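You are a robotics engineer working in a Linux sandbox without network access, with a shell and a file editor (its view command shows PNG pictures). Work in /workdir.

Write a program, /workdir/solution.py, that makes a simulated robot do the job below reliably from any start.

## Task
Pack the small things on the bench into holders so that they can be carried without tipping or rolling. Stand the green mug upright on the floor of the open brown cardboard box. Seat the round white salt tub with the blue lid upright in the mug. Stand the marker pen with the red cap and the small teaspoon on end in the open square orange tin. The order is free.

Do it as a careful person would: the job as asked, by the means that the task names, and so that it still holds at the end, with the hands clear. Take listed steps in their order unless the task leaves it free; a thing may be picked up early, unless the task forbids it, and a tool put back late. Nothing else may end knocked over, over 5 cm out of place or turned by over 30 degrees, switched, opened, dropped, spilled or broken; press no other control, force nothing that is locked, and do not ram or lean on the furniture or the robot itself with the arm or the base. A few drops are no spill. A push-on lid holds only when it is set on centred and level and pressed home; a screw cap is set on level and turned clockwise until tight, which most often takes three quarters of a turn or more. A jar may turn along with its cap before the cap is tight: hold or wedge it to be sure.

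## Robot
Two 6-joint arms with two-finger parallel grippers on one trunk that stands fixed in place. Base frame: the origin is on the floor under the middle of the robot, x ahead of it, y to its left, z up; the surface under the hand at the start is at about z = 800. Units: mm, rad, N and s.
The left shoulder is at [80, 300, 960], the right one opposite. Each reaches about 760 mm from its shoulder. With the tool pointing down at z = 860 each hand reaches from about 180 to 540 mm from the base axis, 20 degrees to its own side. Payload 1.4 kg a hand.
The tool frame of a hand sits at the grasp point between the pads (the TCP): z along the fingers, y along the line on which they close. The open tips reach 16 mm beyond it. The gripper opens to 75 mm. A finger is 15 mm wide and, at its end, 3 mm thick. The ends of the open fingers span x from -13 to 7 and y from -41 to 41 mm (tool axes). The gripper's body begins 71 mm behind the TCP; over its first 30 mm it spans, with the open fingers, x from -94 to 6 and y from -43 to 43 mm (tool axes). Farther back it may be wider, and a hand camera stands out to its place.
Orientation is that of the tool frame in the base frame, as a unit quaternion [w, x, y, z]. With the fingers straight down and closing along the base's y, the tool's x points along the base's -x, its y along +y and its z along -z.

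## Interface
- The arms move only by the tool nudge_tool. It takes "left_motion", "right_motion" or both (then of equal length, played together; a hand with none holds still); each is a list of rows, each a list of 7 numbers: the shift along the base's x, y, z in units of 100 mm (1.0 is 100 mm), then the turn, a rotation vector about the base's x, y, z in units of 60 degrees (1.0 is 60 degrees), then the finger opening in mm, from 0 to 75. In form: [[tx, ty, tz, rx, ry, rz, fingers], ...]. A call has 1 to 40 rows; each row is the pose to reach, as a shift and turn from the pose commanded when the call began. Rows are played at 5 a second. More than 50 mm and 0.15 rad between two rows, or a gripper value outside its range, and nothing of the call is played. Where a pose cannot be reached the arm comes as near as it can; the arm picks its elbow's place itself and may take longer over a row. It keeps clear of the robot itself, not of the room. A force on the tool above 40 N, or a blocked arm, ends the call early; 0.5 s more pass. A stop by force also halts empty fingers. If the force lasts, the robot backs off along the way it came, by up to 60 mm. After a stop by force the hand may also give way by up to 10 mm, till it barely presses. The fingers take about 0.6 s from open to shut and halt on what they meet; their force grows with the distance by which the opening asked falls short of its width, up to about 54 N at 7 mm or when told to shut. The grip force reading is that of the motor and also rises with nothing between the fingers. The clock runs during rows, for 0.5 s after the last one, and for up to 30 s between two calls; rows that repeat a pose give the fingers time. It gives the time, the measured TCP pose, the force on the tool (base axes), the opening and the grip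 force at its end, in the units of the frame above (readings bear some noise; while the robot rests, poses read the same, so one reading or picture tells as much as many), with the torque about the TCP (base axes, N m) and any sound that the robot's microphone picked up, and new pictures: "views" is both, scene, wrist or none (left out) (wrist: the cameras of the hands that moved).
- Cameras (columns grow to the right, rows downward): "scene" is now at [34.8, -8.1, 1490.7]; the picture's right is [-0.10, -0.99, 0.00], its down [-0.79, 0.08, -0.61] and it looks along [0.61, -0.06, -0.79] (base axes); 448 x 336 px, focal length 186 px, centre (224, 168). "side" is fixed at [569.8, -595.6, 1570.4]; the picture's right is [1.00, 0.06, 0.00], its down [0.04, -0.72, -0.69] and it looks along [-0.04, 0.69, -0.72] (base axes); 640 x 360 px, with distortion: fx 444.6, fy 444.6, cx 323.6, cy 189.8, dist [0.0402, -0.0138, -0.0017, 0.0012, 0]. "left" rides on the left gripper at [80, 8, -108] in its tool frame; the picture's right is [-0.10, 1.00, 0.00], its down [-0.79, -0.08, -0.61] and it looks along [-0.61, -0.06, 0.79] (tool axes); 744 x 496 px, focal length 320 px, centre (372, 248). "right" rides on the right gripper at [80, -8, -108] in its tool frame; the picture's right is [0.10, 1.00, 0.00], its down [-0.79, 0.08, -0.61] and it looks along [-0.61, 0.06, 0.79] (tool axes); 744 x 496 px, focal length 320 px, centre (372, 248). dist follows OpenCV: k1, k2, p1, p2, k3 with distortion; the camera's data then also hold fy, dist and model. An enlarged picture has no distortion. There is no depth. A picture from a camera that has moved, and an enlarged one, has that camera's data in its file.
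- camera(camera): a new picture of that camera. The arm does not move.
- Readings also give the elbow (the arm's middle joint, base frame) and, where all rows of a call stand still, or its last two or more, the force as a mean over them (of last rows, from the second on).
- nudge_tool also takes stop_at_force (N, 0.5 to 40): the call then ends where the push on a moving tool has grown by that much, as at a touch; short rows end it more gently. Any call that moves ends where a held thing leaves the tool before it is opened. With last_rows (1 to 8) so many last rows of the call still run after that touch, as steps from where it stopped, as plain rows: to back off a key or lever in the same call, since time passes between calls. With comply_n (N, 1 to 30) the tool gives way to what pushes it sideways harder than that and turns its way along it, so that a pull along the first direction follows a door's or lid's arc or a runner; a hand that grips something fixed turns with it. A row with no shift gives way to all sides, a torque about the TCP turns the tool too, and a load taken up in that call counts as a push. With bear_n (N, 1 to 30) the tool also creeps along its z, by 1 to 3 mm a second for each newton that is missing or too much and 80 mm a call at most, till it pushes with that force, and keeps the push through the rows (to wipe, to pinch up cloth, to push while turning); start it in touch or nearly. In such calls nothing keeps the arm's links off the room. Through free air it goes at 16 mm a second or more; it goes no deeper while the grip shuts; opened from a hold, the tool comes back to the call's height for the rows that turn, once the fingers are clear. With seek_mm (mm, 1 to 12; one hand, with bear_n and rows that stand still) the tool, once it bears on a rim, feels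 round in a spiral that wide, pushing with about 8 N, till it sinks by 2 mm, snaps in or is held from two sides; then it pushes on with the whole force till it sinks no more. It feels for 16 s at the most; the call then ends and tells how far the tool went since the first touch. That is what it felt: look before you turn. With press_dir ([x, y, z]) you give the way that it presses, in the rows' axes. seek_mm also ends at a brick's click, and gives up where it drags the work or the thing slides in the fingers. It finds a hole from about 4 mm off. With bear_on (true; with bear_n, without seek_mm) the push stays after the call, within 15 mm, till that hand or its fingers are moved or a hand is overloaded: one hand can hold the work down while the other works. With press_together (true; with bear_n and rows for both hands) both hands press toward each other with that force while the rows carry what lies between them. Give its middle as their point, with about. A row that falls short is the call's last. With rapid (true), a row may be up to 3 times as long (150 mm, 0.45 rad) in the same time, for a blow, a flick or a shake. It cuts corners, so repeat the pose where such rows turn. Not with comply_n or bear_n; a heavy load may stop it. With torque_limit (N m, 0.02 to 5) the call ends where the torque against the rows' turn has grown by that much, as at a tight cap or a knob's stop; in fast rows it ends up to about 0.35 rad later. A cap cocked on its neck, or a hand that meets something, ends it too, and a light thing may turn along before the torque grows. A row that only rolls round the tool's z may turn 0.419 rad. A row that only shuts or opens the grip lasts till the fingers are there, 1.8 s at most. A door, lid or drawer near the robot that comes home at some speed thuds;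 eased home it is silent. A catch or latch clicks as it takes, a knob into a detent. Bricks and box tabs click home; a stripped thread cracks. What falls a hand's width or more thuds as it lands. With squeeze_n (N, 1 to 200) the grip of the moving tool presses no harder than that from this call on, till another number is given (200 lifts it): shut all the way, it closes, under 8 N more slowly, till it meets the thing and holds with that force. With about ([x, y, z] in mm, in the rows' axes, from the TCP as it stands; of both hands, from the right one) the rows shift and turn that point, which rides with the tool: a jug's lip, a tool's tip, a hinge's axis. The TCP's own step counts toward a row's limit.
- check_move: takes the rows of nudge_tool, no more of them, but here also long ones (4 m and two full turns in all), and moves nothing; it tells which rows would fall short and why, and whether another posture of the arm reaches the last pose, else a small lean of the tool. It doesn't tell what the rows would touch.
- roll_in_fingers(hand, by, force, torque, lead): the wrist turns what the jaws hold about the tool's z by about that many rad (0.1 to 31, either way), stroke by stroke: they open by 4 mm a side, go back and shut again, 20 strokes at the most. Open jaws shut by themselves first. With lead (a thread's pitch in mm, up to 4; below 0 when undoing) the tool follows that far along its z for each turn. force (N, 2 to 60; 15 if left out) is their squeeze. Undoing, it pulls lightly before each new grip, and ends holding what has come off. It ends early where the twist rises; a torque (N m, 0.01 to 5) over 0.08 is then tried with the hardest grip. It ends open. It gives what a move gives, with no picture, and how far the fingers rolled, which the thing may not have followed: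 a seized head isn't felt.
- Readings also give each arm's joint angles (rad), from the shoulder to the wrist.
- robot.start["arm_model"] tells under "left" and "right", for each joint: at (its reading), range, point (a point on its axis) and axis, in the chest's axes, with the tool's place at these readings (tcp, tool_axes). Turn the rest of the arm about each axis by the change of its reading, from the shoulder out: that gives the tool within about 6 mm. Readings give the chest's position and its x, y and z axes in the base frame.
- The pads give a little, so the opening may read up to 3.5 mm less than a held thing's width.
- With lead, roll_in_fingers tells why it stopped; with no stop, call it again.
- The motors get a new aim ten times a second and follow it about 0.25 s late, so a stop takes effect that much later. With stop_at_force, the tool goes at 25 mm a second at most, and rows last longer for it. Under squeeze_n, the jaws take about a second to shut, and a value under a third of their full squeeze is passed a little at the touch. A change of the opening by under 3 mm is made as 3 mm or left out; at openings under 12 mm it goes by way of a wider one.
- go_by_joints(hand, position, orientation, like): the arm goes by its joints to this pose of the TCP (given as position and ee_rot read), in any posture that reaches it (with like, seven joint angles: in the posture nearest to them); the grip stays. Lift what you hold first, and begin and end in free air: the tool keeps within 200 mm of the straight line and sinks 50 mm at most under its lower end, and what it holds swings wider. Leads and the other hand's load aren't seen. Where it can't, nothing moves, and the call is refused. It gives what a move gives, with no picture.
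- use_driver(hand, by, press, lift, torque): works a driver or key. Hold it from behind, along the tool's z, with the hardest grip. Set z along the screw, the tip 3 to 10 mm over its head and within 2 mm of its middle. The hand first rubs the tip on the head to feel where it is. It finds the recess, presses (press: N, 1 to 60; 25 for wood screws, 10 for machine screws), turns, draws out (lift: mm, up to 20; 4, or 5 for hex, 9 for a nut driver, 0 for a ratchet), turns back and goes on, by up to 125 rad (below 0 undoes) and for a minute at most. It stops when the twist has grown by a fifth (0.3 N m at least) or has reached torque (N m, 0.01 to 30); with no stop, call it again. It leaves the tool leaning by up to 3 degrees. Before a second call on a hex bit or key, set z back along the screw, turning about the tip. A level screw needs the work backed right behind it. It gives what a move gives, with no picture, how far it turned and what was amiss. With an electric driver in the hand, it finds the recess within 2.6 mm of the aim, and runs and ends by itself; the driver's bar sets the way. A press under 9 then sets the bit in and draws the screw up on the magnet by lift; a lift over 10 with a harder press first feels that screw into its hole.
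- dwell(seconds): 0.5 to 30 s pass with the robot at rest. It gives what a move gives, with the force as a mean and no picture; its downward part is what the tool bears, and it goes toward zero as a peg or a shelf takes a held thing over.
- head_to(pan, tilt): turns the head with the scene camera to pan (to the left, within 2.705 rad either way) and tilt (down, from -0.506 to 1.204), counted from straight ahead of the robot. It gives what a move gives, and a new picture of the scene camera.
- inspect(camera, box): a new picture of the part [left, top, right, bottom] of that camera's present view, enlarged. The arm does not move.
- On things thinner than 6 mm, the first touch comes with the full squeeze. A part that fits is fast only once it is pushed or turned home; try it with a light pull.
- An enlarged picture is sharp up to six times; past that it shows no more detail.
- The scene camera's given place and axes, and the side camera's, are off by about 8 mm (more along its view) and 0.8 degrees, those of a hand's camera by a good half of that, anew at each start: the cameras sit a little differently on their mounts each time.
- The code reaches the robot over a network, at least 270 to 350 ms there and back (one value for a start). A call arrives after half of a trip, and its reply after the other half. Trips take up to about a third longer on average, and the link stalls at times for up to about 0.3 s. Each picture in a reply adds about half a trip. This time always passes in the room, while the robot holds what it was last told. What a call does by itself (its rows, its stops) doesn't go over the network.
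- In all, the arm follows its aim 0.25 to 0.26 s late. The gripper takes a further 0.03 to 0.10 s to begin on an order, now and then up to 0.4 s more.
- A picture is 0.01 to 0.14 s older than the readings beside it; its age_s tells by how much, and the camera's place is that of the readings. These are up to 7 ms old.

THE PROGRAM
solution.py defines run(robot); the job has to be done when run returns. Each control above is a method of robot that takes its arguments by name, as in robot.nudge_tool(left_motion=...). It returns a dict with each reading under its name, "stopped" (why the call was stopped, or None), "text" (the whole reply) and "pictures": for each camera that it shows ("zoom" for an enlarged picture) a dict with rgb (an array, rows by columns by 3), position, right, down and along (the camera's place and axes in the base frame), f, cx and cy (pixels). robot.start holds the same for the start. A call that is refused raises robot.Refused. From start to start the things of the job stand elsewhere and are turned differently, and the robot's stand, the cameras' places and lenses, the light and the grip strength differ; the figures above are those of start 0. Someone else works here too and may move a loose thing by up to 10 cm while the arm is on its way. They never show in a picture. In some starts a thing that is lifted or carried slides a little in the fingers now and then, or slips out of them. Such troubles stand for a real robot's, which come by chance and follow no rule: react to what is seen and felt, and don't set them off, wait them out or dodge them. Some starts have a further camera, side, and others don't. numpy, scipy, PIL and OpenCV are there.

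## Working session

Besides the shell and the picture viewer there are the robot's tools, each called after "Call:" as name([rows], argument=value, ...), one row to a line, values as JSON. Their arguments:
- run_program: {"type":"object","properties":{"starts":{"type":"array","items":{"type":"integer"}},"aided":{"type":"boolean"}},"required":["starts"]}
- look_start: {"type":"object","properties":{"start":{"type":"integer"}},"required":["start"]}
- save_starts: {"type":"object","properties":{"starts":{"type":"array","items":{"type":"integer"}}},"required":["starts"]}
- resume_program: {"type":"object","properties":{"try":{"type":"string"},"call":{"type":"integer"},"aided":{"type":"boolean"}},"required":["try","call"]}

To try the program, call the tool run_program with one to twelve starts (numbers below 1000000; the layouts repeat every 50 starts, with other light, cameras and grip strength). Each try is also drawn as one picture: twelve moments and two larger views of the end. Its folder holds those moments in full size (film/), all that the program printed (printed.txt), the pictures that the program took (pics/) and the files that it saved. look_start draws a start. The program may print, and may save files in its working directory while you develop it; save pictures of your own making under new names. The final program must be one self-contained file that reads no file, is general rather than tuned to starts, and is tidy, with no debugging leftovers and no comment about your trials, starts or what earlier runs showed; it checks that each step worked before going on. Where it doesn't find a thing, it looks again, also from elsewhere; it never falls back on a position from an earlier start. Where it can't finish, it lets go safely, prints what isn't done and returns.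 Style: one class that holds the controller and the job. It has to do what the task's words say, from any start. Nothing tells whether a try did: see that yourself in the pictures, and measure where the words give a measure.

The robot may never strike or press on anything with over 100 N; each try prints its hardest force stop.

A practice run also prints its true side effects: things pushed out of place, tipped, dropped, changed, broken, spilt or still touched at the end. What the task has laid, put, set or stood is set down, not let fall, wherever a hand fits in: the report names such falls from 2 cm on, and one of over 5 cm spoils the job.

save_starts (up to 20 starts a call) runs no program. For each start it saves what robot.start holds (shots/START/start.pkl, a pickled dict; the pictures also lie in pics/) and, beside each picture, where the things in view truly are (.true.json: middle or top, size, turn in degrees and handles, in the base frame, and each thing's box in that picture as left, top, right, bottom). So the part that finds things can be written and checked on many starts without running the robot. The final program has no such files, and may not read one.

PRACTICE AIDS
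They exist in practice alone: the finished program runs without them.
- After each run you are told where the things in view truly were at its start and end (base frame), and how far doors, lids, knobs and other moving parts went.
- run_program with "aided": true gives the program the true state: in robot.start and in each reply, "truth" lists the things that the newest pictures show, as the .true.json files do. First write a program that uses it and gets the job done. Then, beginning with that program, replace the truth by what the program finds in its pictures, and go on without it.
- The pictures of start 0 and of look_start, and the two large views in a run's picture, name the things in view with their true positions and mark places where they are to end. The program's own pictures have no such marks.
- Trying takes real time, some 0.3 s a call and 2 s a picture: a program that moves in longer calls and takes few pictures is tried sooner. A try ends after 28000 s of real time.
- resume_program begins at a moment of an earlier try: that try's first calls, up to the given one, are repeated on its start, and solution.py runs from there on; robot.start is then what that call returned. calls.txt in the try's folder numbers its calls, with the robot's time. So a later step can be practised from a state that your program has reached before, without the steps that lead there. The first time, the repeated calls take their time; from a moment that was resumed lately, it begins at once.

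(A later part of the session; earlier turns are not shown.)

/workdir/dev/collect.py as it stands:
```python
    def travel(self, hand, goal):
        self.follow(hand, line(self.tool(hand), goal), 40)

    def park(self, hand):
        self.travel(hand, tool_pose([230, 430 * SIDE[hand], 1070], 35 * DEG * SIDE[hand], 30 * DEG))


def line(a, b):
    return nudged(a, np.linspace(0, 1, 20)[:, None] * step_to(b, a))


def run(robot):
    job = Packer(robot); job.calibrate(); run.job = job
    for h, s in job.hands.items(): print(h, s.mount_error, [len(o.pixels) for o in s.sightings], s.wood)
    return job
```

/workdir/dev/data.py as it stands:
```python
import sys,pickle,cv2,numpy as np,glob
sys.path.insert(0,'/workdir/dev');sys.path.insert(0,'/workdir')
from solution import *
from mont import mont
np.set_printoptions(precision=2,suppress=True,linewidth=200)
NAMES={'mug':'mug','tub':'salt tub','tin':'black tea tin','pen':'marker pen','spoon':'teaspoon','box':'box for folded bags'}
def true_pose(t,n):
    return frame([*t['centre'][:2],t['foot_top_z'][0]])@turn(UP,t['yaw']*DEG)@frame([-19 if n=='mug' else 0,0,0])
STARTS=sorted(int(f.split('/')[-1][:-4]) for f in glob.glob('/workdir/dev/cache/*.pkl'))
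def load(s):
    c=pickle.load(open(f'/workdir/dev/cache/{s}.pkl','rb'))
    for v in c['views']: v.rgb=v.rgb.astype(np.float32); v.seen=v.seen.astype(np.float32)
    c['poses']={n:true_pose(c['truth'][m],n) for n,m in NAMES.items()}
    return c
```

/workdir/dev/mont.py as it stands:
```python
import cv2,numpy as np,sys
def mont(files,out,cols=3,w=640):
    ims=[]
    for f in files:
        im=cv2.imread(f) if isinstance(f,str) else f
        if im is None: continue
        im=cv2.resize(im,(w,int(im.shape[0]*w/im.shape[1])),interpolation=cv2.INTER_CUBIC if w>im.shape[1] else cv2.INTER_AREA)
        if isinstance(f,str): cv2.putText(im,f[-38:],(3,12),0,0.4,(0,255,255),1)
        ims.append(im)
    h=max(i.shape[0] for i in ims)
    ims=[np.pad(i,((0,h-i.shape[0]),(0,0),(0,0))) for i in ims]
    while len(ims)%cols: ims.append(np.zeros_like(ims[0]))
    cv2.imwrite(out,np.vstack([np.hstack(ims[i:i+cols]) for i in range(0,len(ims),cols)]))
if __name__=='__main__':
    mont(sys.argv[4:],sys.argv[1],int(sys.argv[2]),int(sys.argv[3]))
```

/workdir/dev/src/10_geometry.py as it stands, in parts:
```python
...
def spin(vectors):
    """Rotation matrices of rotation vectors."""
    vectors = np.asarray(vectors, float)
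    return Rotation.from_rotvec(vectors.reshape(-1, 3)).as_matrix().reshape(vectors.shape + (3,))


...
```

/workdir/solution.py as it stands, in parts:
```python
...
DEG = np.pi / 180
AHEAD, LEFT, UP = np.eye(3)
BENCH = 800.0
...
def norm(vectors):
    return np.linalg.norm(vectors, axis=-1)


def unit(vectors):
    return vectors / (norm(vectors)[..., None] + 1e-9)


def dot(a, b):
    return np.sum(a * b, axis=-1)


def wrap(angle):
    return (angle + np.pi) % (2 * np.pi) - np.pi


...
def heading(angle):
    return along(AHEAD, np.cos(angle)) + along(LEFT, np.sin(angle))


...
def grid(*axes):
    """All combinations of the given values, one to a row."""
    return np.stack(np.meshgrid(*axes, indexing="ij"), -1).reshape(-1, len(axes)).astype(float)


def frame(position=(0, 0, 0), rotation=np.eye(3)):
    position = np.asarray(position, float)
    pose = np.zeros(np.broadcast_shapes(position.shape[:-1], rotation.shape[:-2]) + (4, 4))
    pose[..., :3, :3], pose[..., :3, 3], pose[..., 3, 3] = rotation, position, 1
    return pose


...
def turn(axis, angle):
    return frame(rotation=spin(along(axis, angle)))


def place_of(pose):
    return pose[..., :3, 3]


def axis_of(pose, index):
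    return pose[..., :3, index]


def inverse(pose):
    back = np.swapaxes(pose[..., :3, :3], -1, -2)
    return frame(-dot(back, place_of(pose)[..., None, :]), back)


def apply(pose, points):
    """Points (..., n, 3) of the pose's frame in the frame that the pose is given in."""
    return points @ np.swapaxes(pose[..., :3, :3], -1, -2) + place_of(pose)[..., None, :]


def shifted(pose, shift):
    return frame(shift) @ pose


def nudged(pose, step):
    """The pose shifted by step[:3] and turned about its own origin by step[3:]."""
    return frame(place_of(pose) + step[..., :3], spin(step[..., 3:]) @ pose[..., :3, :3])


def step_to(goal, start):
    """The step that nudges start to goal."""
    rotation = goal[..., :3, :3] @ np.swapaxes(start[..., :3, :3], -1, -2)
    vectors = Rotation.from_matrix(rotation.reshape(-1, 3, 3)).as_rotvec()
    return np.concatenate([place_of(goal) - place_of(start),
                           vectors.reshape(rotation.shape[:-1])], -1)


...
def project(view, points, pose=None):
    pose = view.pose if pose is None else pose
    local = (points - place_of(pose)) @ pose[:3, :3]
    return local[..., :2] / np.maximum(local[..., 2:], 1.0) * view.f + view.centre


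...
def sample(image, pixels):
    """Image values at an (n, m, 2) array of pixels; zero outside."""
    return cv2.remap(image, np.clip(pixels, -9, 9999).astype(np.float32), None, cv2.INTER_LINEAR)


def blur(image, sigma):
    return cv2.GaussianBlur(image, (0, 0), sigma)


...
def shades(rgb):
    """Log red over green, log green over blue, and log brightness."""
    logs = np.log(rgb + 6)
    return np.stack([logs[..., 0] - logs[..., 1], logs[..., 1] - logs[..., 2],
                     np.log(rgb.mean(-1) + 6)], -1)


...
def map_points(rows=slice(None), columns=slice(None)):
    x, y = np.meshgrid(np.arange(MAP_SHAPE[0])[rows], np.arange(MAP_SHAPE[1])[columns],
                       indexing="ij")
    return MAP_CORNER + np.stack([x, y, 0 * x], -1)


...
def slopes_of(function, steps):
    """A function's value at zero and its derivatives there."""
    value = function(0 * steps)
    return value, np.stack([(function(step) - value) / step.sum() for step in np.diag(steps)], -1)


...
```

View /tmp/c.png

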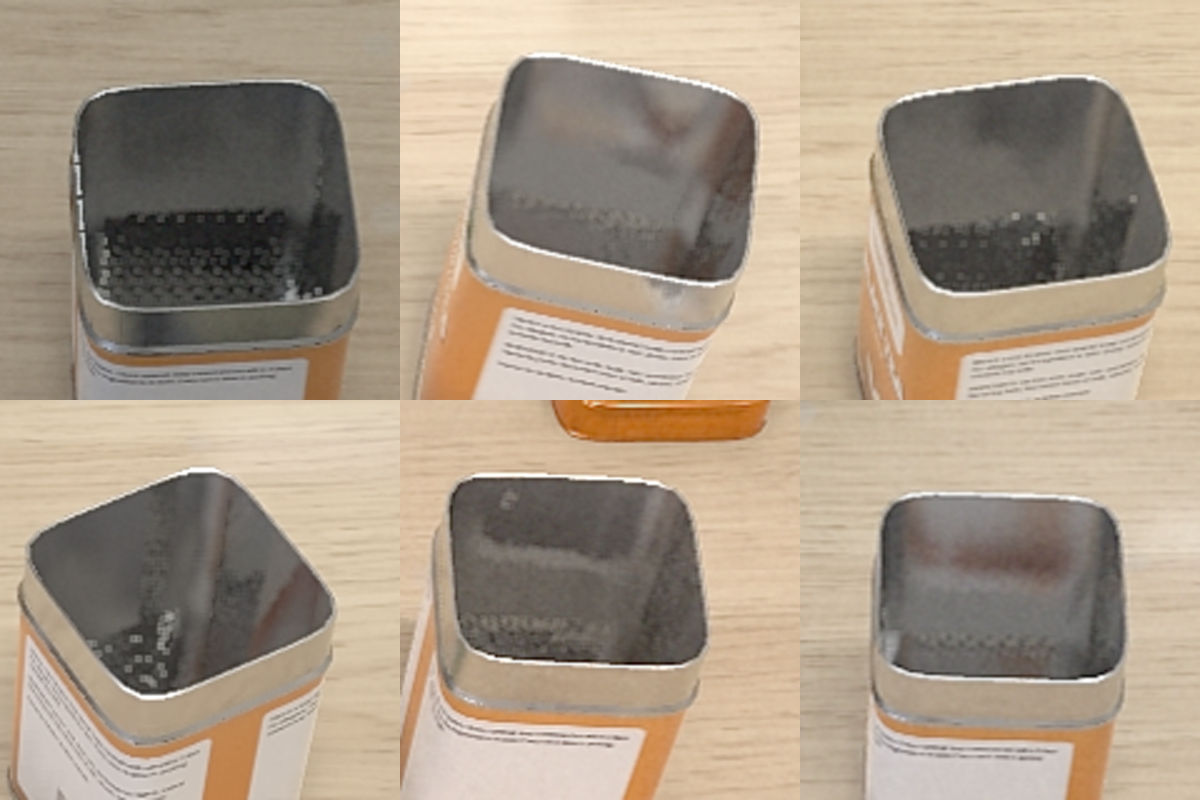

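```bash
cd /workdir/dev; cat > src/30_shapes.py <<'E'
# ------------------------------------------------------------------------------------ shapes

def loop(radius, height, half=(0, 0)):
    """A level circle, or with half a rectangle that has corners of this radius."""
    ring = heading((np.arange(32) + 0.5) * np.pi / 16)
    return ring * radius + np.sign(ring) * (*np.maximum(np.subtract(half, radius), 0), 0) + height * UP


def drum(*rings):
    """Points of an upright round part, given as (radius, height) pairs."""
    return np.concatenate([loop(*ring) for ring in rings])


def rod(*rings):
    """A round part of the lying pen."""
    return apply(frame(9 * UP) @ turn(LEFT, np.pi / 2), drum(*rings))


def solid(centre, half, radius=0.0, wall=None):
    """An upright prism with rounded corners; with wall it is hollow."""
    return Bunch(centre=np.array(centre), half=np.array(half), radius=radius, wall=wall)


def distance_to(body, points):
    beyond = abs(points - body.centre) - body.half
    x, y, z = beyond[..., 0] + body.radius, beyond[..., 1] + body.radius, beyond[..., 2]

    def outside(a, b):
        return np.sqrt(np.maximum(a, 0) ** 2 + np.maximum(b, 0) ** 2) + np.minimum(np.maximum(a, b), 0)

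    level = outside(x, y) - body.radius
    return outside(level if body.wall is None else np.maximum(level, -level - body.wall), z)


BALL = unit(grid(*[[-1, -0.4, 0.4, 1]] * 3))
MUG_HANDLE = np.array([[38, 0, 79], [54, 0, 80], [66, 0, 71], [71, 0, 55], [66, 0, 38],
                       [54, 0, 26], [38, 0, 21]])

THINGS = {
    "box": Bunch(
        parts=[("card", grid([-85, 85], [-95, 95], [0, 90]))],
        solids=[solid((0, 0, 45), (85, 95, 45), wall=3)], symmetry=2, blob=60),
    "tub": Bunch(
        parts=[("blue", drum((29, 105), (29, 121))), ("grey", drum((28, 36), (28, 105))),
               ("blue", drum((28, 3), (28, 36)))],
        solids=[solid((0, 0, 61), (29, 29, 61), 29)], symmetry=72, blob=22),
    "tin": Bunch(
        parts=[("grey", loop(11, 113, (35, 35))),
               ("grey orange", np.concatenate([loop(12, z, (36.5, 36.5)) for z in (2, 95)]))],
        solids=[solid((0, 0, 56.5), (37, 37, 56.5), 10, wall=3)], symmetry=4, blob=25),
    "mug": Bunch(
        parts=[("grey", loop(37.5, 95)), ("green", drum((36, 0), (39, 4), (39, 94))),
               *[("green", np.concatenate(MUG_HANDLE[i:i + 2, None] + BALL * [5.5, 7, 5.5]))
                 for i in range(6)]],
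        solids=[solid((0, 0, 47.5), (39, 39, 47.5), 39, wall=4), solid((58, 0, 50), (19, 7, 36))],
        symmetry=1, blob=25),
    "pen": Bunch(
        parts=[("red", rod((9, 20), (9, 62), (6, 67.5))), ("grey", rod((8.2, -58), (8.2, 20))),
               ("red", rod((7.5, -67.5), (8, -58)))],
        solids=[solid((0, 0, 9), (67.5, 9, 9))], symmetry=1, blob=10),
    "spoon": Bunch(
        parts=[("grey", np.vstack([loop(1, 12) * [21, 14.5, 1], loop(1, 3) * [10, 7, 1]]) + 49 * AHEAD),
               ("grey", np.vstack([grid([-69], [-3, 3], [4]), grid([-62], [-5, 5], [2]),
                                   grid([-35], [-4, 4], [2])])),
               ("grey", np.vstack([grid([-35], [-4, 4], [2]), grid([15, 29], [-2.5, 2.5], [12])]))],
        solids=[solid((49, 0, 7), (21, 14.5, 7), 14), solid((-21, 0, 6), (49, 5, 6))],
        symmetry=1, blob=12),
}


E
cat > src/40_finding.py <<'E'
# ---------------------------------------------------------------------------- finding things

COLOURS = {"wood": (0, 0), "card": (0.13, 0.17), "orange": (0.38, 0.42), "red": (0.8, -0.17),
           "green": (-0.62, 0.38), "blue": (-0.5, -0.66), "grey": (-0.115, -0.19)}


def colour_map(view, colours):
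    """Where a picture has one of the named colours, which are judged against the wood's."""
    if view.colours is None:
        tone = (shades(blur(view.rgb, 0.8)) - view.wood)[..., :2]
        known = np.array(list(COLOURS.values()), np.float32)
        view.colours = {"nearest": np.argmax(tone @ known.T - dot(known, known) / 2, -1).astype(np.uint8)}
    if colours not in view.colours:
        wanted = np.isin(list(COLOURS), colours.split()).astype(np.float32)
        view.colours[colours] = blur(wanted[view.colours["nearest"]], 0.8)
    return view.colours[colours]


def outline(view, name, pose):
    """Where colour edges of a thing should show: (colours, points, outward pixel directions)."""
    hulls, edges = [], []
    for colours, points in THINGS[name].parts:
        points = apply(pose, points)
        pixels = project(view, points)
        order = cv2.convexHull(pixels.astype(np.float32), returnPoints=False)[:, 0]
        order = np.append(order, order[0])
        normals = unit(np.diff(pixels[order], axis=0))[:, ::-1] * [1, -1]
        hulls.append(Bunch(colours=colours, corners=points[order], normals=normals,
                           offsets=dot(normals, pixels[order[1:]]),
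                           depth=norm(points.mean(0) - place_of(view.pose))))
    for hull in hulls:
        lengths = np.append(0, np.cumsum(norm(np.diff(hull.corners, axis=0)) + 1e-6))
        at = np.interp(np.arange(0, lengths[-1], 3.0), lengths, np.arange(len(lengths)))
        side = at.astype(int)
        points = hull.corners[side] + np.diff(hull.corners, axis=0)[side] * (at - side)[:, None]
        pixels, normals = project(view, points), hull.normals[side]
        shown = np.ones(len(points), bool)
        for other in hulls:
            alike = other.colours == hull.colours
            if other is not hull and (alike or other.depth < hull.depth):
                probes = pixels + normals * view.f / hull.depth * (1.5 if alike else -3)
                shown &= np.max(probes @ other.normals.T - other.offsets, axis=1) > 0
        if shown.any():
            edges.append((hull.colours, points[shown], normals[shown]))
    return edges


def distance_to_things(poses, points):
    distance = np.full(points.shape[:-1], np.inf)
    for name, pose in poses.items():
        local = (points - place_of(pose)) @ pose[:3, :3]
        for body in THINGS[name].solids:
            distance = np.minimum(distance, distance_to(body, local))
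    return distance


def trace(view, name, pose, others, reach):
    """Look across a thing's expected outline, up to reach mm each way, for its true edges."""
    edges = outline(view, name, pose)
    colours = np.concatenate([[colours] * len(points) for colours, points, _ in edges])
    points, normals = (np.concatenate([edge[i] for edge in edges]) for i in (1, 2))
    rays = place_of(view.pose) - points
    scale = view.f / np.maximum(-rays @ axis_of(view.pose, 2), 1)
    offsets = np.arange(-reach - 3, reach + 3.1, 0.5)
    pixels = project(view, points)
    lines = pixels[:, None] + (normals * scale[:, None])[:, None] * offsets[:, None]
    profiles = np.zeros(lines.shape[:2], np.float32)
    for kind in set(colours):
        profiles[colours == kind] = sample(colour_map(view, kind), lines[colours == kind])
    seen = cv2.erode(sample(view.seen, lines), np.ones((1, 9))) > 0.99
    steps = cv2.filter2D(profiles, -1, np.array([[1, 2, 3, 4, 0, -4, -3, -2, -1]]) / 10) * seen
    best = np.argmax(steps * np.maximum(1 - 0.5 * (offsets / reach) ** 2, 0), axis=1)
    way = points[:, None] + unit(rays)[:, None] * np.arange(6, 220, 5.0)[:, None]
    shown = seen[:, len(offsets) // 2] & (distance_to_things(others, way).min(1) > 2)
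    found = np.arange(len(best)), best
    return Bunch(view=view, points=apply(inverse(pose), points[shown]), targets=lines[found][shown],
                 normals=(normals / scale[:, None])[shown], offsets=offsets[best][shown],
                 sharpness=np.clip(2 * steps[found][shown] - 0.3, 0, 1), share=shown.mean())


def agreement(traces):
    """The share of the outline that shows where it should; little outline in view counts less."""
    hits = np.concatenate([one.sharpness * (abs(one.offsets) <= 2) for one in traces])
    return hits.sum() / (len(hits) + 1e-9) * min(sum(one.share for one in traces) / 0.3, 1)


def fit(views, name, pose, others, pivot=None, spread=(30, 30, 0, 0, 0, 0.5), reach=8):
    """Move a thing to its edges, as freely as spread allows in the pivot's frame: (pose, score)."""
    pivot = frame(place_of(pose)) if pivot is None else pivot
    local, state = inverse(pivot) @ pose, np.zeros(6)

    def posed(step):
        return pivot @ nudged(frame(), (state + step) * spread) @ local

    def misfit(step):
        return np.concatenate([dot(project(one.view, apply(posed(step), one.points)) - one.targets,
                                   one.normals) for one in traces])

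    for limit in (reach, reach, 5, 4, 3, 3):
        traces = [trace(view, name, posed(0), others, limit) for view in views]
        sharpness = np.concatenate([one.sharpness for one in traces])
        value, slopes = slopes_of(misfit, np.full(6, 1e-3))
        step = np.zeros(6)
        for _ in range(4):
            weighted = slopes.T * sharpness / (1 + (3 * (value + slopes @ step) / limit) ** 2) / 4
            step = np.linalg.solve(weighted @ slopes + np.eye(6), -weighted @ value - state)
        state = state + step
    return posed(0), agreement([trace(view, name, posed(0), others, 3) for view in views])


def search(view, name, rests, others, allowed):
    """The best match in one picture for a thing that rests in one of the given ways."""
    thing, guesses = THINGS[name], []
    colours, key = thing.parts[0]
    wobble = grid(*[np.linspace(-0.4, 0.4, 5) * thing.blob] * 2, [0])[:, None]
    for rest in rests:
        middle = apply(rest, key).mean(0)
        spots = map_points()[::3, ::3] + (middle[2] - BENCH) * UP
        plan = sample(colour_map(view, colours), project(view, spots))
        blobs = blur(plan, thing.blob / 5) - blur(plan, thing.blob / 2)
        peaks = (blobs == cv2.dilate(blobs, np.ones((7, 7)))) & (blobs > 0.1) & allowed(spots)
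        for spot in spots[peaks][np.argsort(-blobs[peaks])[:12]]:
            gap, best = 0.2 * thing.blob * view.f / norm(spot - place_of(view.pose)), (0, None)
            for yaw in np.arange(0, 360 / thing.symmetry, 5) * DEG:
                pose = frame(spot) @ turn(UP, yaw) @ shifted(rest, -middle)
                contrast = []
                for kind, points, normals in outline(view, name, pose):
                    pixels, image = project(view, points + wobble), colour_map(view, kind)
                    contrast.append(sample(image, pixels - gap * normals)
                                    * (1 - sample(image, pixels + gap * normals)))
                scores = np.concatenate(contrast, axis=1).mean(1)
                if scores.max() > best[0]:
                    best = scores.max(), shifted(pose, wobble[scores.argmax(), 0])
            guesses.append(best)
    guesses = sorted(guesses, key=lambda guess: -guess[0])[:3]
    return [fit([view], name, pose, others) for score, pose in guesses if score > 0.1]


E
cat > build.sh <<'E'
#!/bin/sh
cd /workdir/dev; cat src/[1-5]*.py src/60_base.py collect.py wrap.py > ../solution.py
E
chmod +x build.sh; ./build.sh; cat >> data.py <<'E'
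def draw(v,poses,name=None,size=300,mm=190):
    """crop about a thing with outline dots"""
    p=poses[name];c=apply(p,np.concatenate([q for _,q in THINGS[name].parts]));c=(c.max(0)+c.min(0))/2
    u=project(v,c);d=max((c-place_of(v.pose))@axis_of(v.pose,2),1);k=size/(mm*v.f/d)
    M=np.array([[k,0,size/2-k*u[0]],[0,k,size/2-k*u[1]]])
    im=cv2.warpAffine(np.ascontiguousarray((v.rgb*(0.5+0.5*v.seen[...,None]))[...,::-1]).astype(np.uint8),M,(size,size),flags=cv2.INTER_CUBIC)
    for col,pts,nn in outline(v,name,p):
        for q in project(v,pts)*k+M[:,2]:
            if abs(q).max()<5000: cv2.circle(im,(int(round(q[0])),int(round(q[1]))),0 if size<350 else 1,(0,255,255),-1)
    return im
E
cat > /tmp/a.py <<'E'
import sys,time;sys.path.insert(0,'/workdir/dev')
from data import *
allowed=lambda p:(p[...,0]<880)&(abs(p[...,1])<560)
ims=[];F={}
for s in STARTS:
    c=load(s);v=c['views'][0];P={};line=f'{s:2d}'
    t=time.time()
    for n in THINGS:
        r=sorted(search(v,n,[frame(BENCH*UP)],P,allowed),key=lambda x:-x[1])
        if not r: line+=f' | {n} none';continue
        P[n]=r[0][0];d=step_to(P[n],c['poses'][n])
        sy=THINGS[n].symmetry
        line+=f' | {n} {d[0]:.0f},{d[1]:.0f},{wrap(d[5]*sy)/sy/DEG:.0f} '+'/'.join(f'{x[1]*100:.0f}' for x in r)
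    print(line,f'{time.time()-t:.1f}s');F[s]=P
pickle.dump(F,open('/tmp/F.pkl','wb'))
E
python3 /tmp/a.py
```

```text
 0 | box -3,-3,-0 99/44 | tub -4,-2,1 62/26/23 | tin -2,-3,-4 73/37/27 | mug -2,-3,1 80/17/16 | pen 3,-25,180 45/43/40 | spoon -4,-4,-0 93/46/45 5.9s
 1 | box 21,0,1 48/47/41 | tub 4,-5,1 55/24/22 | tin -328,493,3 59/49/25 | mug 4,-2,2 76/19/17 | pen 4,-5,-1 99/99/62 | spoon 5,-5,1 95/47/32 5.9s
 2 | box 49,-7,1 36 | tub -3,-7,0 53/31/24 | tin -1,-5,-3 54/28/26 | mug -1,-4,-0 77/19/14 | pen -4,-4,-1 99/99/45 | spoon -5,-4,1 94/43/39 6.0s
 3 | box -5,-6,-89 49/21 | tub -6,5,-2 62/25/21 | tin 0,8,-7 69/38/28 | mug -4,10,-22 83/17/7 | pen -3,6,1 98/98/42 | spoon -2,9,1 100/45/41 6.0s
 6 | box 1,8,1 82/80/18 | tub 3,10,-2 62/23/21 | tin 5,10,-2 77/29/29 | mug 3,9,-0 73/17/14 | pen 3,9,-1 99/69/52 | spoon 4,13,0 99/60/49 5.6s
 7 | box -33,-6,68 22/18/12 | tub -7,1,-0 62/22/21 | tin -2,2,-2 72/28/27 | mug -2,1,-1 80/33/17 | pen -5,2,0 99/99/46 | spoon -4,3,0 96/65/57 5.7s
10 | box 41,38,53 15 | tub 4,6,2 58/22/22 | tin 3,6,0 62/28/27 | mug 4,6,1 77/16/6 | pen 5,5,-0 99/99/63 | spoon 1,8,0 99/44/44 5.7s
12 | box -6,-8,89 55/35/17 | tub 5,1,-1 50/22/17 | tin 10,-2,-0 58/27/24 | mug 8,4,-1 82/14/10 | pen 6,1,-0 93/93/41 | spoon 3,0,0 97/41/40 5.8s
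14 | box 9,-11,-0 36/26/11 | tub -4,-9,1 45/19/18 | tin 5,-6,-1 65/30/28 | mug 2,-8,-1 75/21/2 | pen 6,-8,-1 97/96/46 | spoon 4,-1,-2 99/63/38 5.8s
21 | box -13,-10,89 31/16 | tub -5,-0,1 60/26/26 | tin -357,529,-32 38/26/20 | mug -5,-7,-1 85/24/14 | pen -7,-2,-1 99/99/46 | spoon -8,-6,-0 95/47/46 6.0s
31 | box 11,-16,-3 44/44/27 | tub 3,-9,2 59/25/22 | tin -5,-8,-4 75/28/22 | mug -4,-16,-169 78/21/11 | pen -3,-12,-2 98/98/51 | spoon -2,-6,-1 95/49/47 5.8s
33 | box -5,1,-0 100/39/10 | tub -8,-1,1 48/23/11 | tin -2,-2,-1 53/28/26 | mug -3,-2,-1 73/20/15 | pen -7,-0,0 99/99/45 | spoon -5,2,0 98/43/40 5.4s
```

```bash
cd /workdir/dev; cat > /tmp/a.py <<'E'
import sys,time;sys.path.insert(0,'/workdir/dev')
from data import *
F=pickle.load(open('/tmp/F.pkl','rb'))
ims=[]
for s in (3,6):
    c=load(s);v=c['views'][0]
    for n in ('tub','tin','mug','pen','spoon'): ims.append(draw(v,F[s],n,380,160))
c=load(21);ims[2]=draw(c['views'][0],F[21],'mug',380,160)
mont(ims,'/tmp/c.png',5,380)
E
python3 /tmp/a.py
```

```text
(no output)
```

View /tmp/c.png

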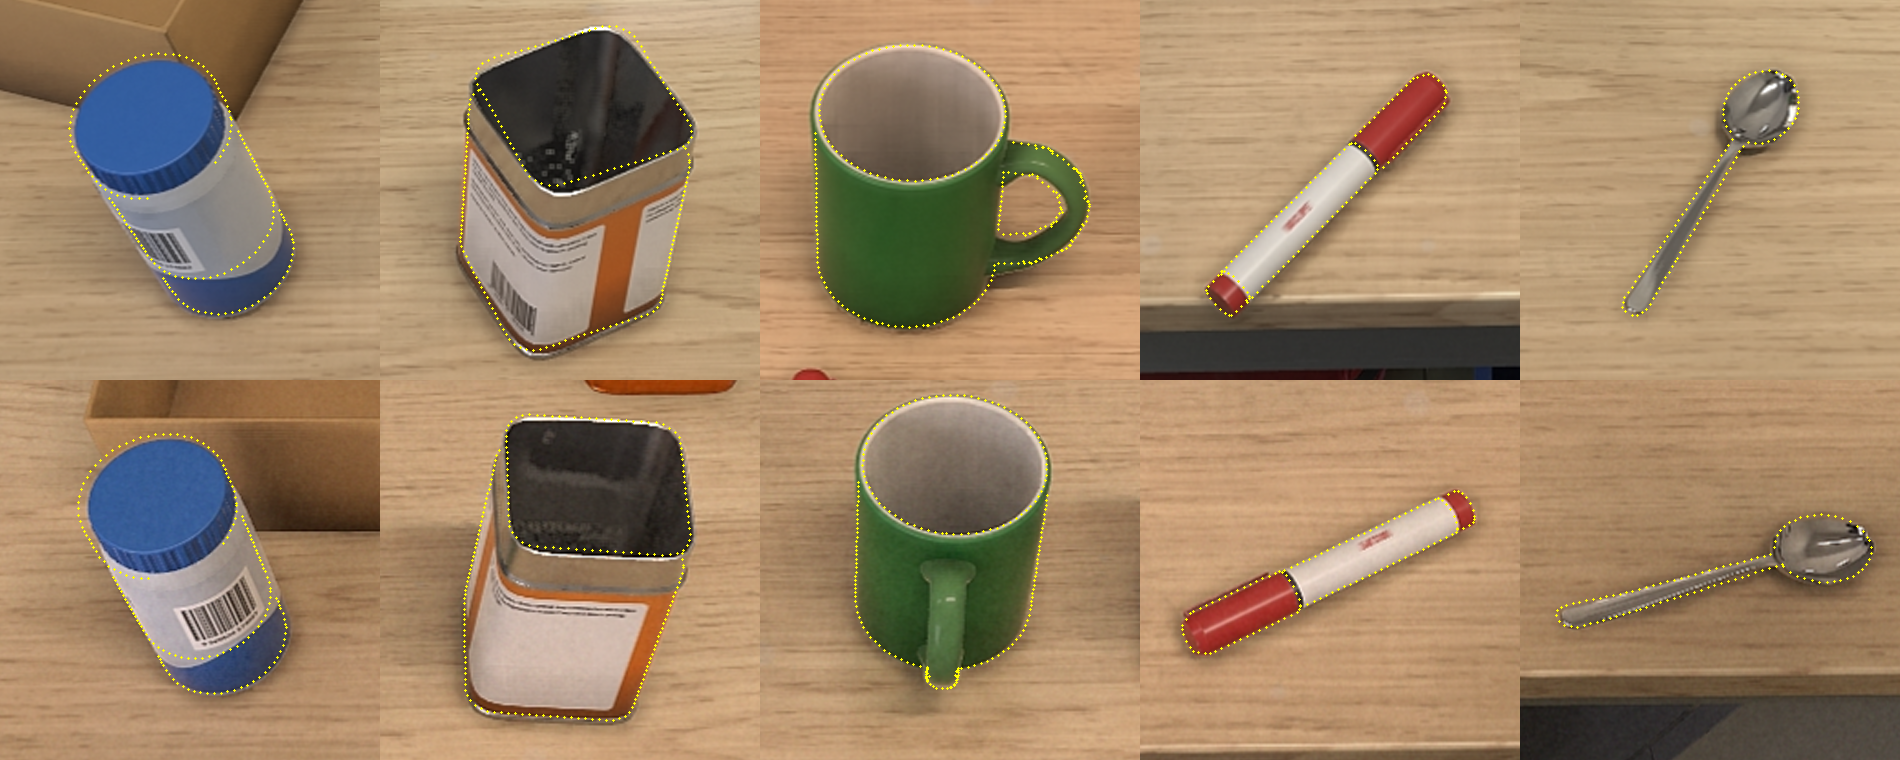

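```bash
cd /workdir/dev; cat > /tmp/g.py <<'E'
import numpy as np
FINGER=np.array([[7,0,16],[7,2,16],[-5,0,16],[-5,2,16],[-14,0,-4],[7,0,-70],[-80,0,-70],[-80,0,-62],[3,27,-58],[3,27,-72],[-12,27,-58],[-80,6,-70]],float)
E
cat > /tmp/a.py <<'E'
import sys,time;sys.path.insert(0,'/workdir/dev')
from data import *
exec(open('/tmp/g.py').read())
ims=[]
for s,h,i in ((10,'left',3),(10,'right',8),(6,'left',3),(7,'right',8)):
    c=load(s);v=c['views'][i];m=shifted(*c['mount'][h])
    im=np.ascontiguousarray((255*(v.rgb[...,::-1]/255)**.5).astype(np.uint8))
    for sg in(-1,1):
        p=(FINGER+[0,37.5,0])*[1,sg,1];u=project(v,p,m)
        cv2.polylines(im,[cv2.convexHull(u.astype(np.int32))],True,(0,255,255),1)
        for k,q in enumerate(u): cv2.putText(im,str(k),tuple(map(int,q)),0,.35,(0,0,255),1);cv2.circle(im,tuple(map(int,q)),1,(0,0,255),-1)
    u=project(v,grid([-94,6],[-43,43],[-71,-101]),m);cv2.polylines(im,[cv2.convexHull(u.astype(np.int32))],True,(0,255,0),1)
    ims.append(im[170:])
mont(ims,'/tmp/c.png',2,900)
E
python3 /tmp/a.py
```

```text
(no output)
```

View /tmp/c.png

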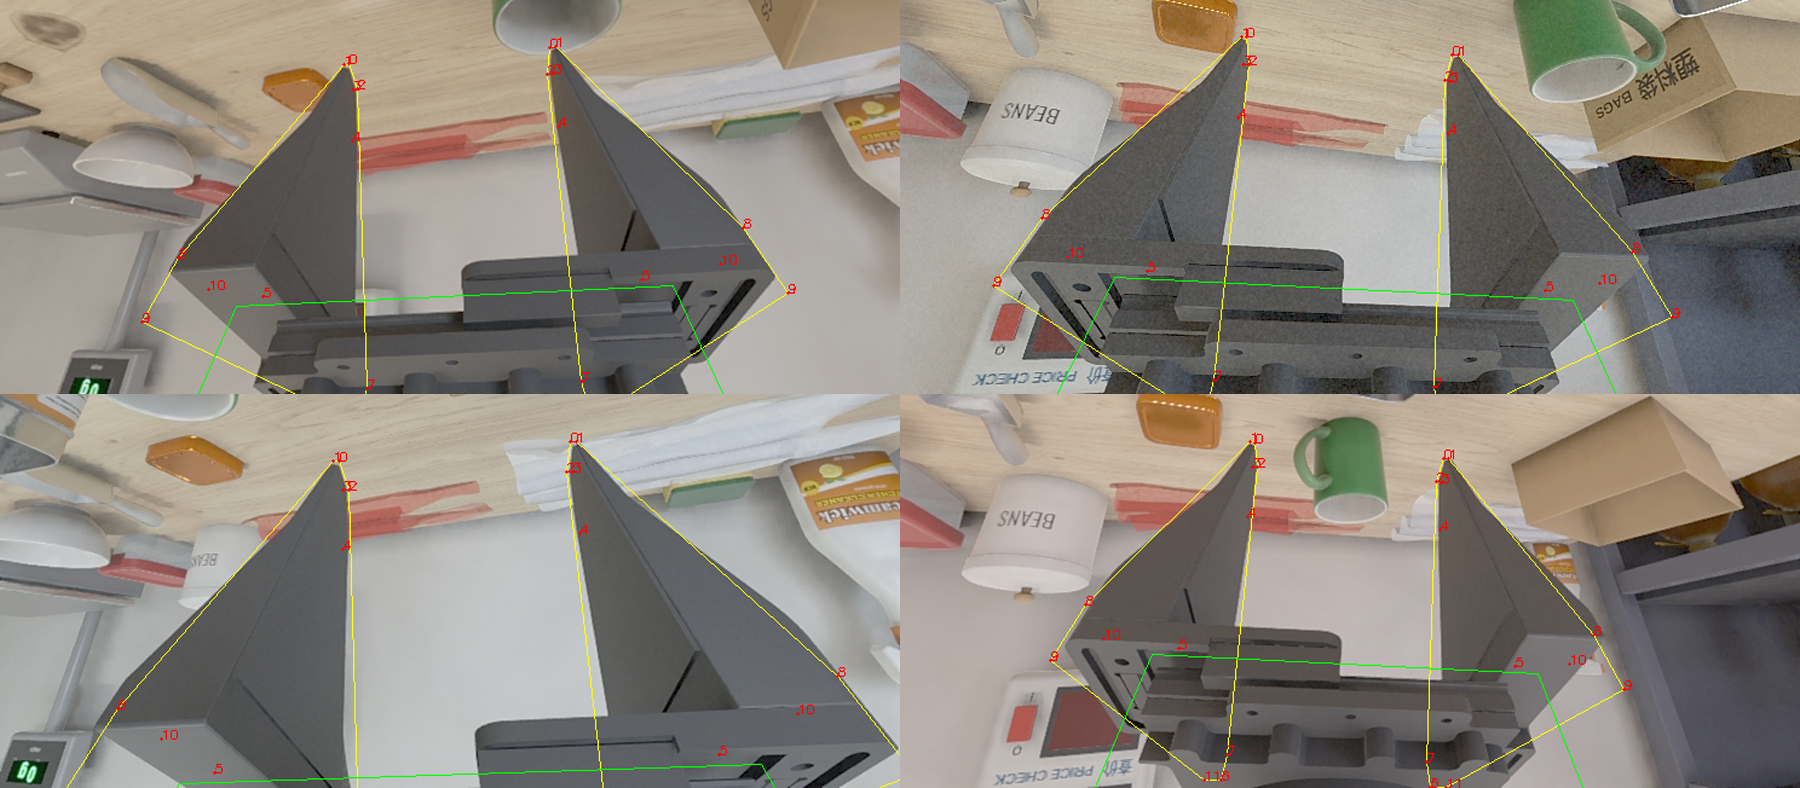

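```bash
cd /workdir/dev; cat >> src/30_shapes.py <<'E'
FINGER = np.array([[7, 0, 16], [7, 3, 16], [-5, 0, 16], [7, 0, -70], [3, 29, -60], [-80, 0, -66]])
PALM = grid([-94, 7], [-50, 50], [-61, -101])


def fingers_at(opening):
    return [(FINGER + opening / 2 * LEFT) * [1, side, 1] for side in (-1, 1)]


def hide(view, points, margin):
    """Mark what a convex body covers in a picture as not seen."""
    hull = cv2.convexHull(np.clip(project(view, points), -9999, 9999).astype(np.int32))
    cv2.fillConvexPoly(view.seen, hull, 0)
    cv2.polylines(view.seen, [hull], True, 0, 2 * margin)


E
./build.sh; python3 - <<'E'
s=open('/workdir/dev/data.py').read()
s=s.replace("    c['poses']=","""    for v in c['views'][1:]:
        tool=v.pose@inverse(shifted(*c['mount'][v.hand]))
        for b in fingers_at(75)+[PALM]: hide(v,apply(tool,b),4)
    c['poses']=""")
open('/workdir/dev/data.py','w').write(s)
E
cat > dims.py <<'E'
import sys,time;sys.path.insert(0,'/workdir/dev')
from data import *
from scipy.optimize import least_squares
F=pickle.load(open('/tmp/F.pkl','rb'))
C={s:load(s) for s in (0,1,2,3,6,7,10,33)}
for s,c in C.items():
    ns=[n for n in('mug','spoon','tub')]
    a=np.array([place_of(c['poses'][n])[:2] for n in ns]);b=np.array([place_of(F[s][n])[:2] for n in ns])
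    za=(a-a.mean(0))@[1,1j];zb=(b-b.mean(0))@[1,1j];k=np.vdot(za,zb)/np.vdot(za,za)
    c['P']={}
    for n,p in c['poses'].items():
        z=((p[:2,3]-a.mean(0))@[1,1j])*k;c['P'][n]=frame([z.real+b.mean(0)[0],z.imag+b.mean(0)[1],800],spin(UP*np.angle(k))@p[:3,:3])
M={
'tub':(lambda a:[("blue", drum((a[0],a[1]),(a[0],a[2]))),("grey",drum((a[3],a[4]),(a[3],a[6]),(a[0],a[1]))),("blue",drum((a[3],a[5]),(a[3],a[4])))],[26.5,107,121,28.5,34,4,98]),
'tin':(lambda a:[("grey", loop(a[0],a[1],(a[2],a[2]))),("grey orange", np.concatenate([loop(a[3], z, (a[4],a[4])) for z in a[5:7]]))],[9,113,35,10,36,2,95]),
'mug':(lambda a:[("grey", loop(a[0],a[1])), ("green", drum((a[2], 0), (a[3], 5), (a[3], a[1]-1)))]+THINGS['mug'].parts[2:],[37.5,95,36,39]),
'pen':(lambda a:[("red", rod((a[0],a[1]),(a[0],62),(a[2],67.5))),("grey",rod((a[3],a[4]),(a[3],a[1]))),("red",rod((a[5],a[6]),(a[3],a[4])))],[9,20,6,8.2,-58,7.5,-67.5]),
'spoon':(lambda a:[("grey", np.vstack([loop(1,a[0])*[a[1],a[2],1], loop(1, 3) * [10, 7, 1]]) + (70-a[1])*AHEAD),
               ("grey", np.vstack([grid([a[3]], [-3, 3], [a[4]]), grid([-62], [-a[5], a[5]], [a[6]]),grid([-35], [-a[7], a[7]], [a[8]])])),
               ("grey", np.vstack([grid([-35], [-a[7], a[7]], [a[8]]), grid([10], [-a[9], a[9]], [a[10]])])),
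               ("grey", np.vstack([grid([29], [-a[9], a[9]], [a[11]]), grid([10], [-a[9], a[9]], [a[10]])]))],[12,21,14.5,-69,4,5,2,4,2,2.5,12,12]),
'box':(lambda a:[("card", grid([-a[0],a[0]],[-a[1],a[1]],[0,a[2]]))],[85,95,90]),
}
def hull_d(v,pts,t):
    px=project(v,pts);o=cv2.convexHull(px.astype(np.float32),returnPoints=False)[:,0];o=np.append(o,o[0])
    n=unit(np.diff(px[o],axis=0))[:,::-1]*[1,-1];return (t@n.T-dot(n,px[o[1:]])).max(1)
for n in sys.argv[1:]:
    mk,a=M[n];a=np.array(a,float)
    for it in range(2):
        THINGS[n].parts=mk(a);obs=[];sc=[]
        for k,(s,c) in enumerate(C.items()):
            oth={m:p for m,p in c['P'].items() if m!=n}
            vs=[v for v in c['views'] if (place_of(c['P'][n])-place_of(v.pose))@axis_of(v.pose,2)>130 and (v is c['views'][0] or norm(place_of(c['P'][n])-place_of(v.pose))<380) and trace(v,n,c['P'][n],oth,4).share>.3]
            if not vs: continue
            c['P'][n],q=fit(vs,n,c['P'][n],oth);sc.append(f'{q:.2f}/{len(vs)}')
            for v in vs:
                t=trace(v,n,c['P'][n],oth,4);g=t.sharpness>.5
                part=np.argmin([abs(hull_d(v,apply(c['P'][n],p),project(v,apply(c['P'][n],t.points)))) for _,p in THINGS[n].parts],0)
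                for j in range(min(len(THINGS[n].parts),4 if n!='mug' else 2)):
                    m=g&(part==j)
                    if m.any(): obs.append((k,c,v,j,t.targets[m],norm(t.normals[m])))
        def res(x):
            parts=mk(x[:len(a)]);d=x[len(a):].reshape(-1,3)
            Ps=[nudged(c['P'][n],np.array([e[0],e[1],0,0,0,e[2]/50])) for e,c in zip(d,C.values())]
            return np.concatenate([hull_d(v,apply(Ps[k],parts[j][1]),t)*w for k,c,v,j,t,w in obs]+[.01*d.ravel()])
        r=least_squares(res,np.r_[a,np.zeros(3*len(C))],loss='cauchy',f_scale=.7,max_nfev=8,diff_step=None);a=r.x[:len(a)]
        print(n,a,'mad',np.median(abs(r.fun)).round(2),sc)
E
python3 dims.py tub tin mug pen spoon box
```

```text
tub [ 26.86 106.61 120.88  29.26  32.2    8.32  96.9 ] mad 0.29 ['0.76/4', '0.77/4', '0.84/5', '0.78/4', '0.78/3', '0.78/2', '0.83/3', '0.68/3']
tub [ 26.86 106.57 120.89  29.3   27.33   8.63  96.93] mad 0.42 ['0.78/4', '0.78/4', '0.83/5', '0.81/4', '0.80/4', '0.78/2', '0.85/3', '0.70/3']
tin [ 15.19 112.62  36.88   6.71  34.51   2.4   97.04] mad 0.58 ['0.65/4', '0.55/4', '0.60/6', '0.73/6', '0.70/5', '0.65/5', '0.66/6', '0.68/4']
tin [ 15.43 112.65  36.98   8.78  34.95   7.38  92.38] mad 0.54 ['0.78/4', '0.70/4', '0.72/6', '0.80/6', '0.80/5', '0.78/5', '0.74/7', '0.70/4']
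mug [38.52 95.19 34.9  36.3 ] mad 0.34 ['0.80/1', '0.69/3', '0.79/1', '0.78/1', '0.74/6', '0.80/1', '0.79/2', '0.74/1']
mug [38.74 95.14 34.65 35.85] mad 0.29 ['0.90/1', '0.86/3', '0.99/1', '0.89/1', '0.87/6', '0.89/1', '0.89/2', '0.86/1']
pen [  8.65  21.21   7.4    8.58 -58.52   7.48 -65.81] mad 0.27 ['0.91/5', '0.98/5', '0.97/5', '0.97/6', '0.98/3', '0.95/5', '0.97/5', '0.95/3']
pen [  8.64  21.32   7.47   8.58 -58.34   7.42 -65.7 ] mad 0.21 ['0.96/5', '0.98/5', '0.98/5', '0.98/6', '0.99/3', '0.98/5', '0.99/4', '0.96/3']
spoon [ 10.62  21.09  13.84 -58.94  -2.7    4.3    1.6    4.     2.79   2.22  12.04  13.69] mad 0.38 ['0.91/4', '0.93/3', '0.94/3', '0.98/3', '0.97/2', '0.95/4', '0.97/4', '0.98/1']
spoon [ 10.22  21.15  13.81 -58.38  -2.62   4.31   1.77   3.99   3.15   2.16  12.13  13.68] mad 0.43 ['0.92/3', '0.97/3', '0.95/3', '0.96/3', '0.99/2', '0.95/4', '0.97/4', '0.97/1']
box [84.43 94.31 88.17] mad 0.3 ['0.99/1', '0.95/3', '0.62/1', '0.83/2', '0.78/5', '0.84/1', '0.42/1', '0.95/4']
box [84.42 94.3  87.98] mad 0.4 ['1.00/1', '1.00/3', '0.77/1', '0.84/2', '0.93/5', '1.00/1', '0.48/1', '0.97/4']
```

```bash
cd /workdir/dev; cat >> data.py <<'E'
PAL=dict(wood=(150,190,220),card=(40,80,130),orange=(0,140,255),red=(0,0,220),green=(0,170,0),blue=(230,80,0),grey=(200,200,200),dark=(40,40,40),white=(255,255,255))
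def labels(v):
    colour_map(v,'grey');w=Bunch(**vars(v));w.rgb=np.array([PAL[k] for k in COLOURS],np.float32)[v.colours['nearest']][...,::-1];return w
E
cat > /tmp/a.py <<'E'
import sys,time;sys.path.insert(0,'/workdir/dev')
sys.argv=['x'];exec(open('/workdir/dev/dims.py').read())
ims=[]
for s,i,n,mm in ((10,0,'box',330),(2,0,'box',330),(6,7,'mug',150),(6,0,'mug',150),(6,7,'tin',170),(1,0,'tin',160),(6,2,'tub',170),(6,7,'spoon',170)):
    c=C[s];v=c['views'][i];c['P'][n]=fit([v],n,c['P'][n],{})[0]
    ims+=[draw(v,c['P'],n,380,mm),draw(labels(v),c['P'],n,380,mm)]
mont(ims,'/tmp/c.png',4,380)
E
python3 /tmp/a.py
```

```text
(no output)
```

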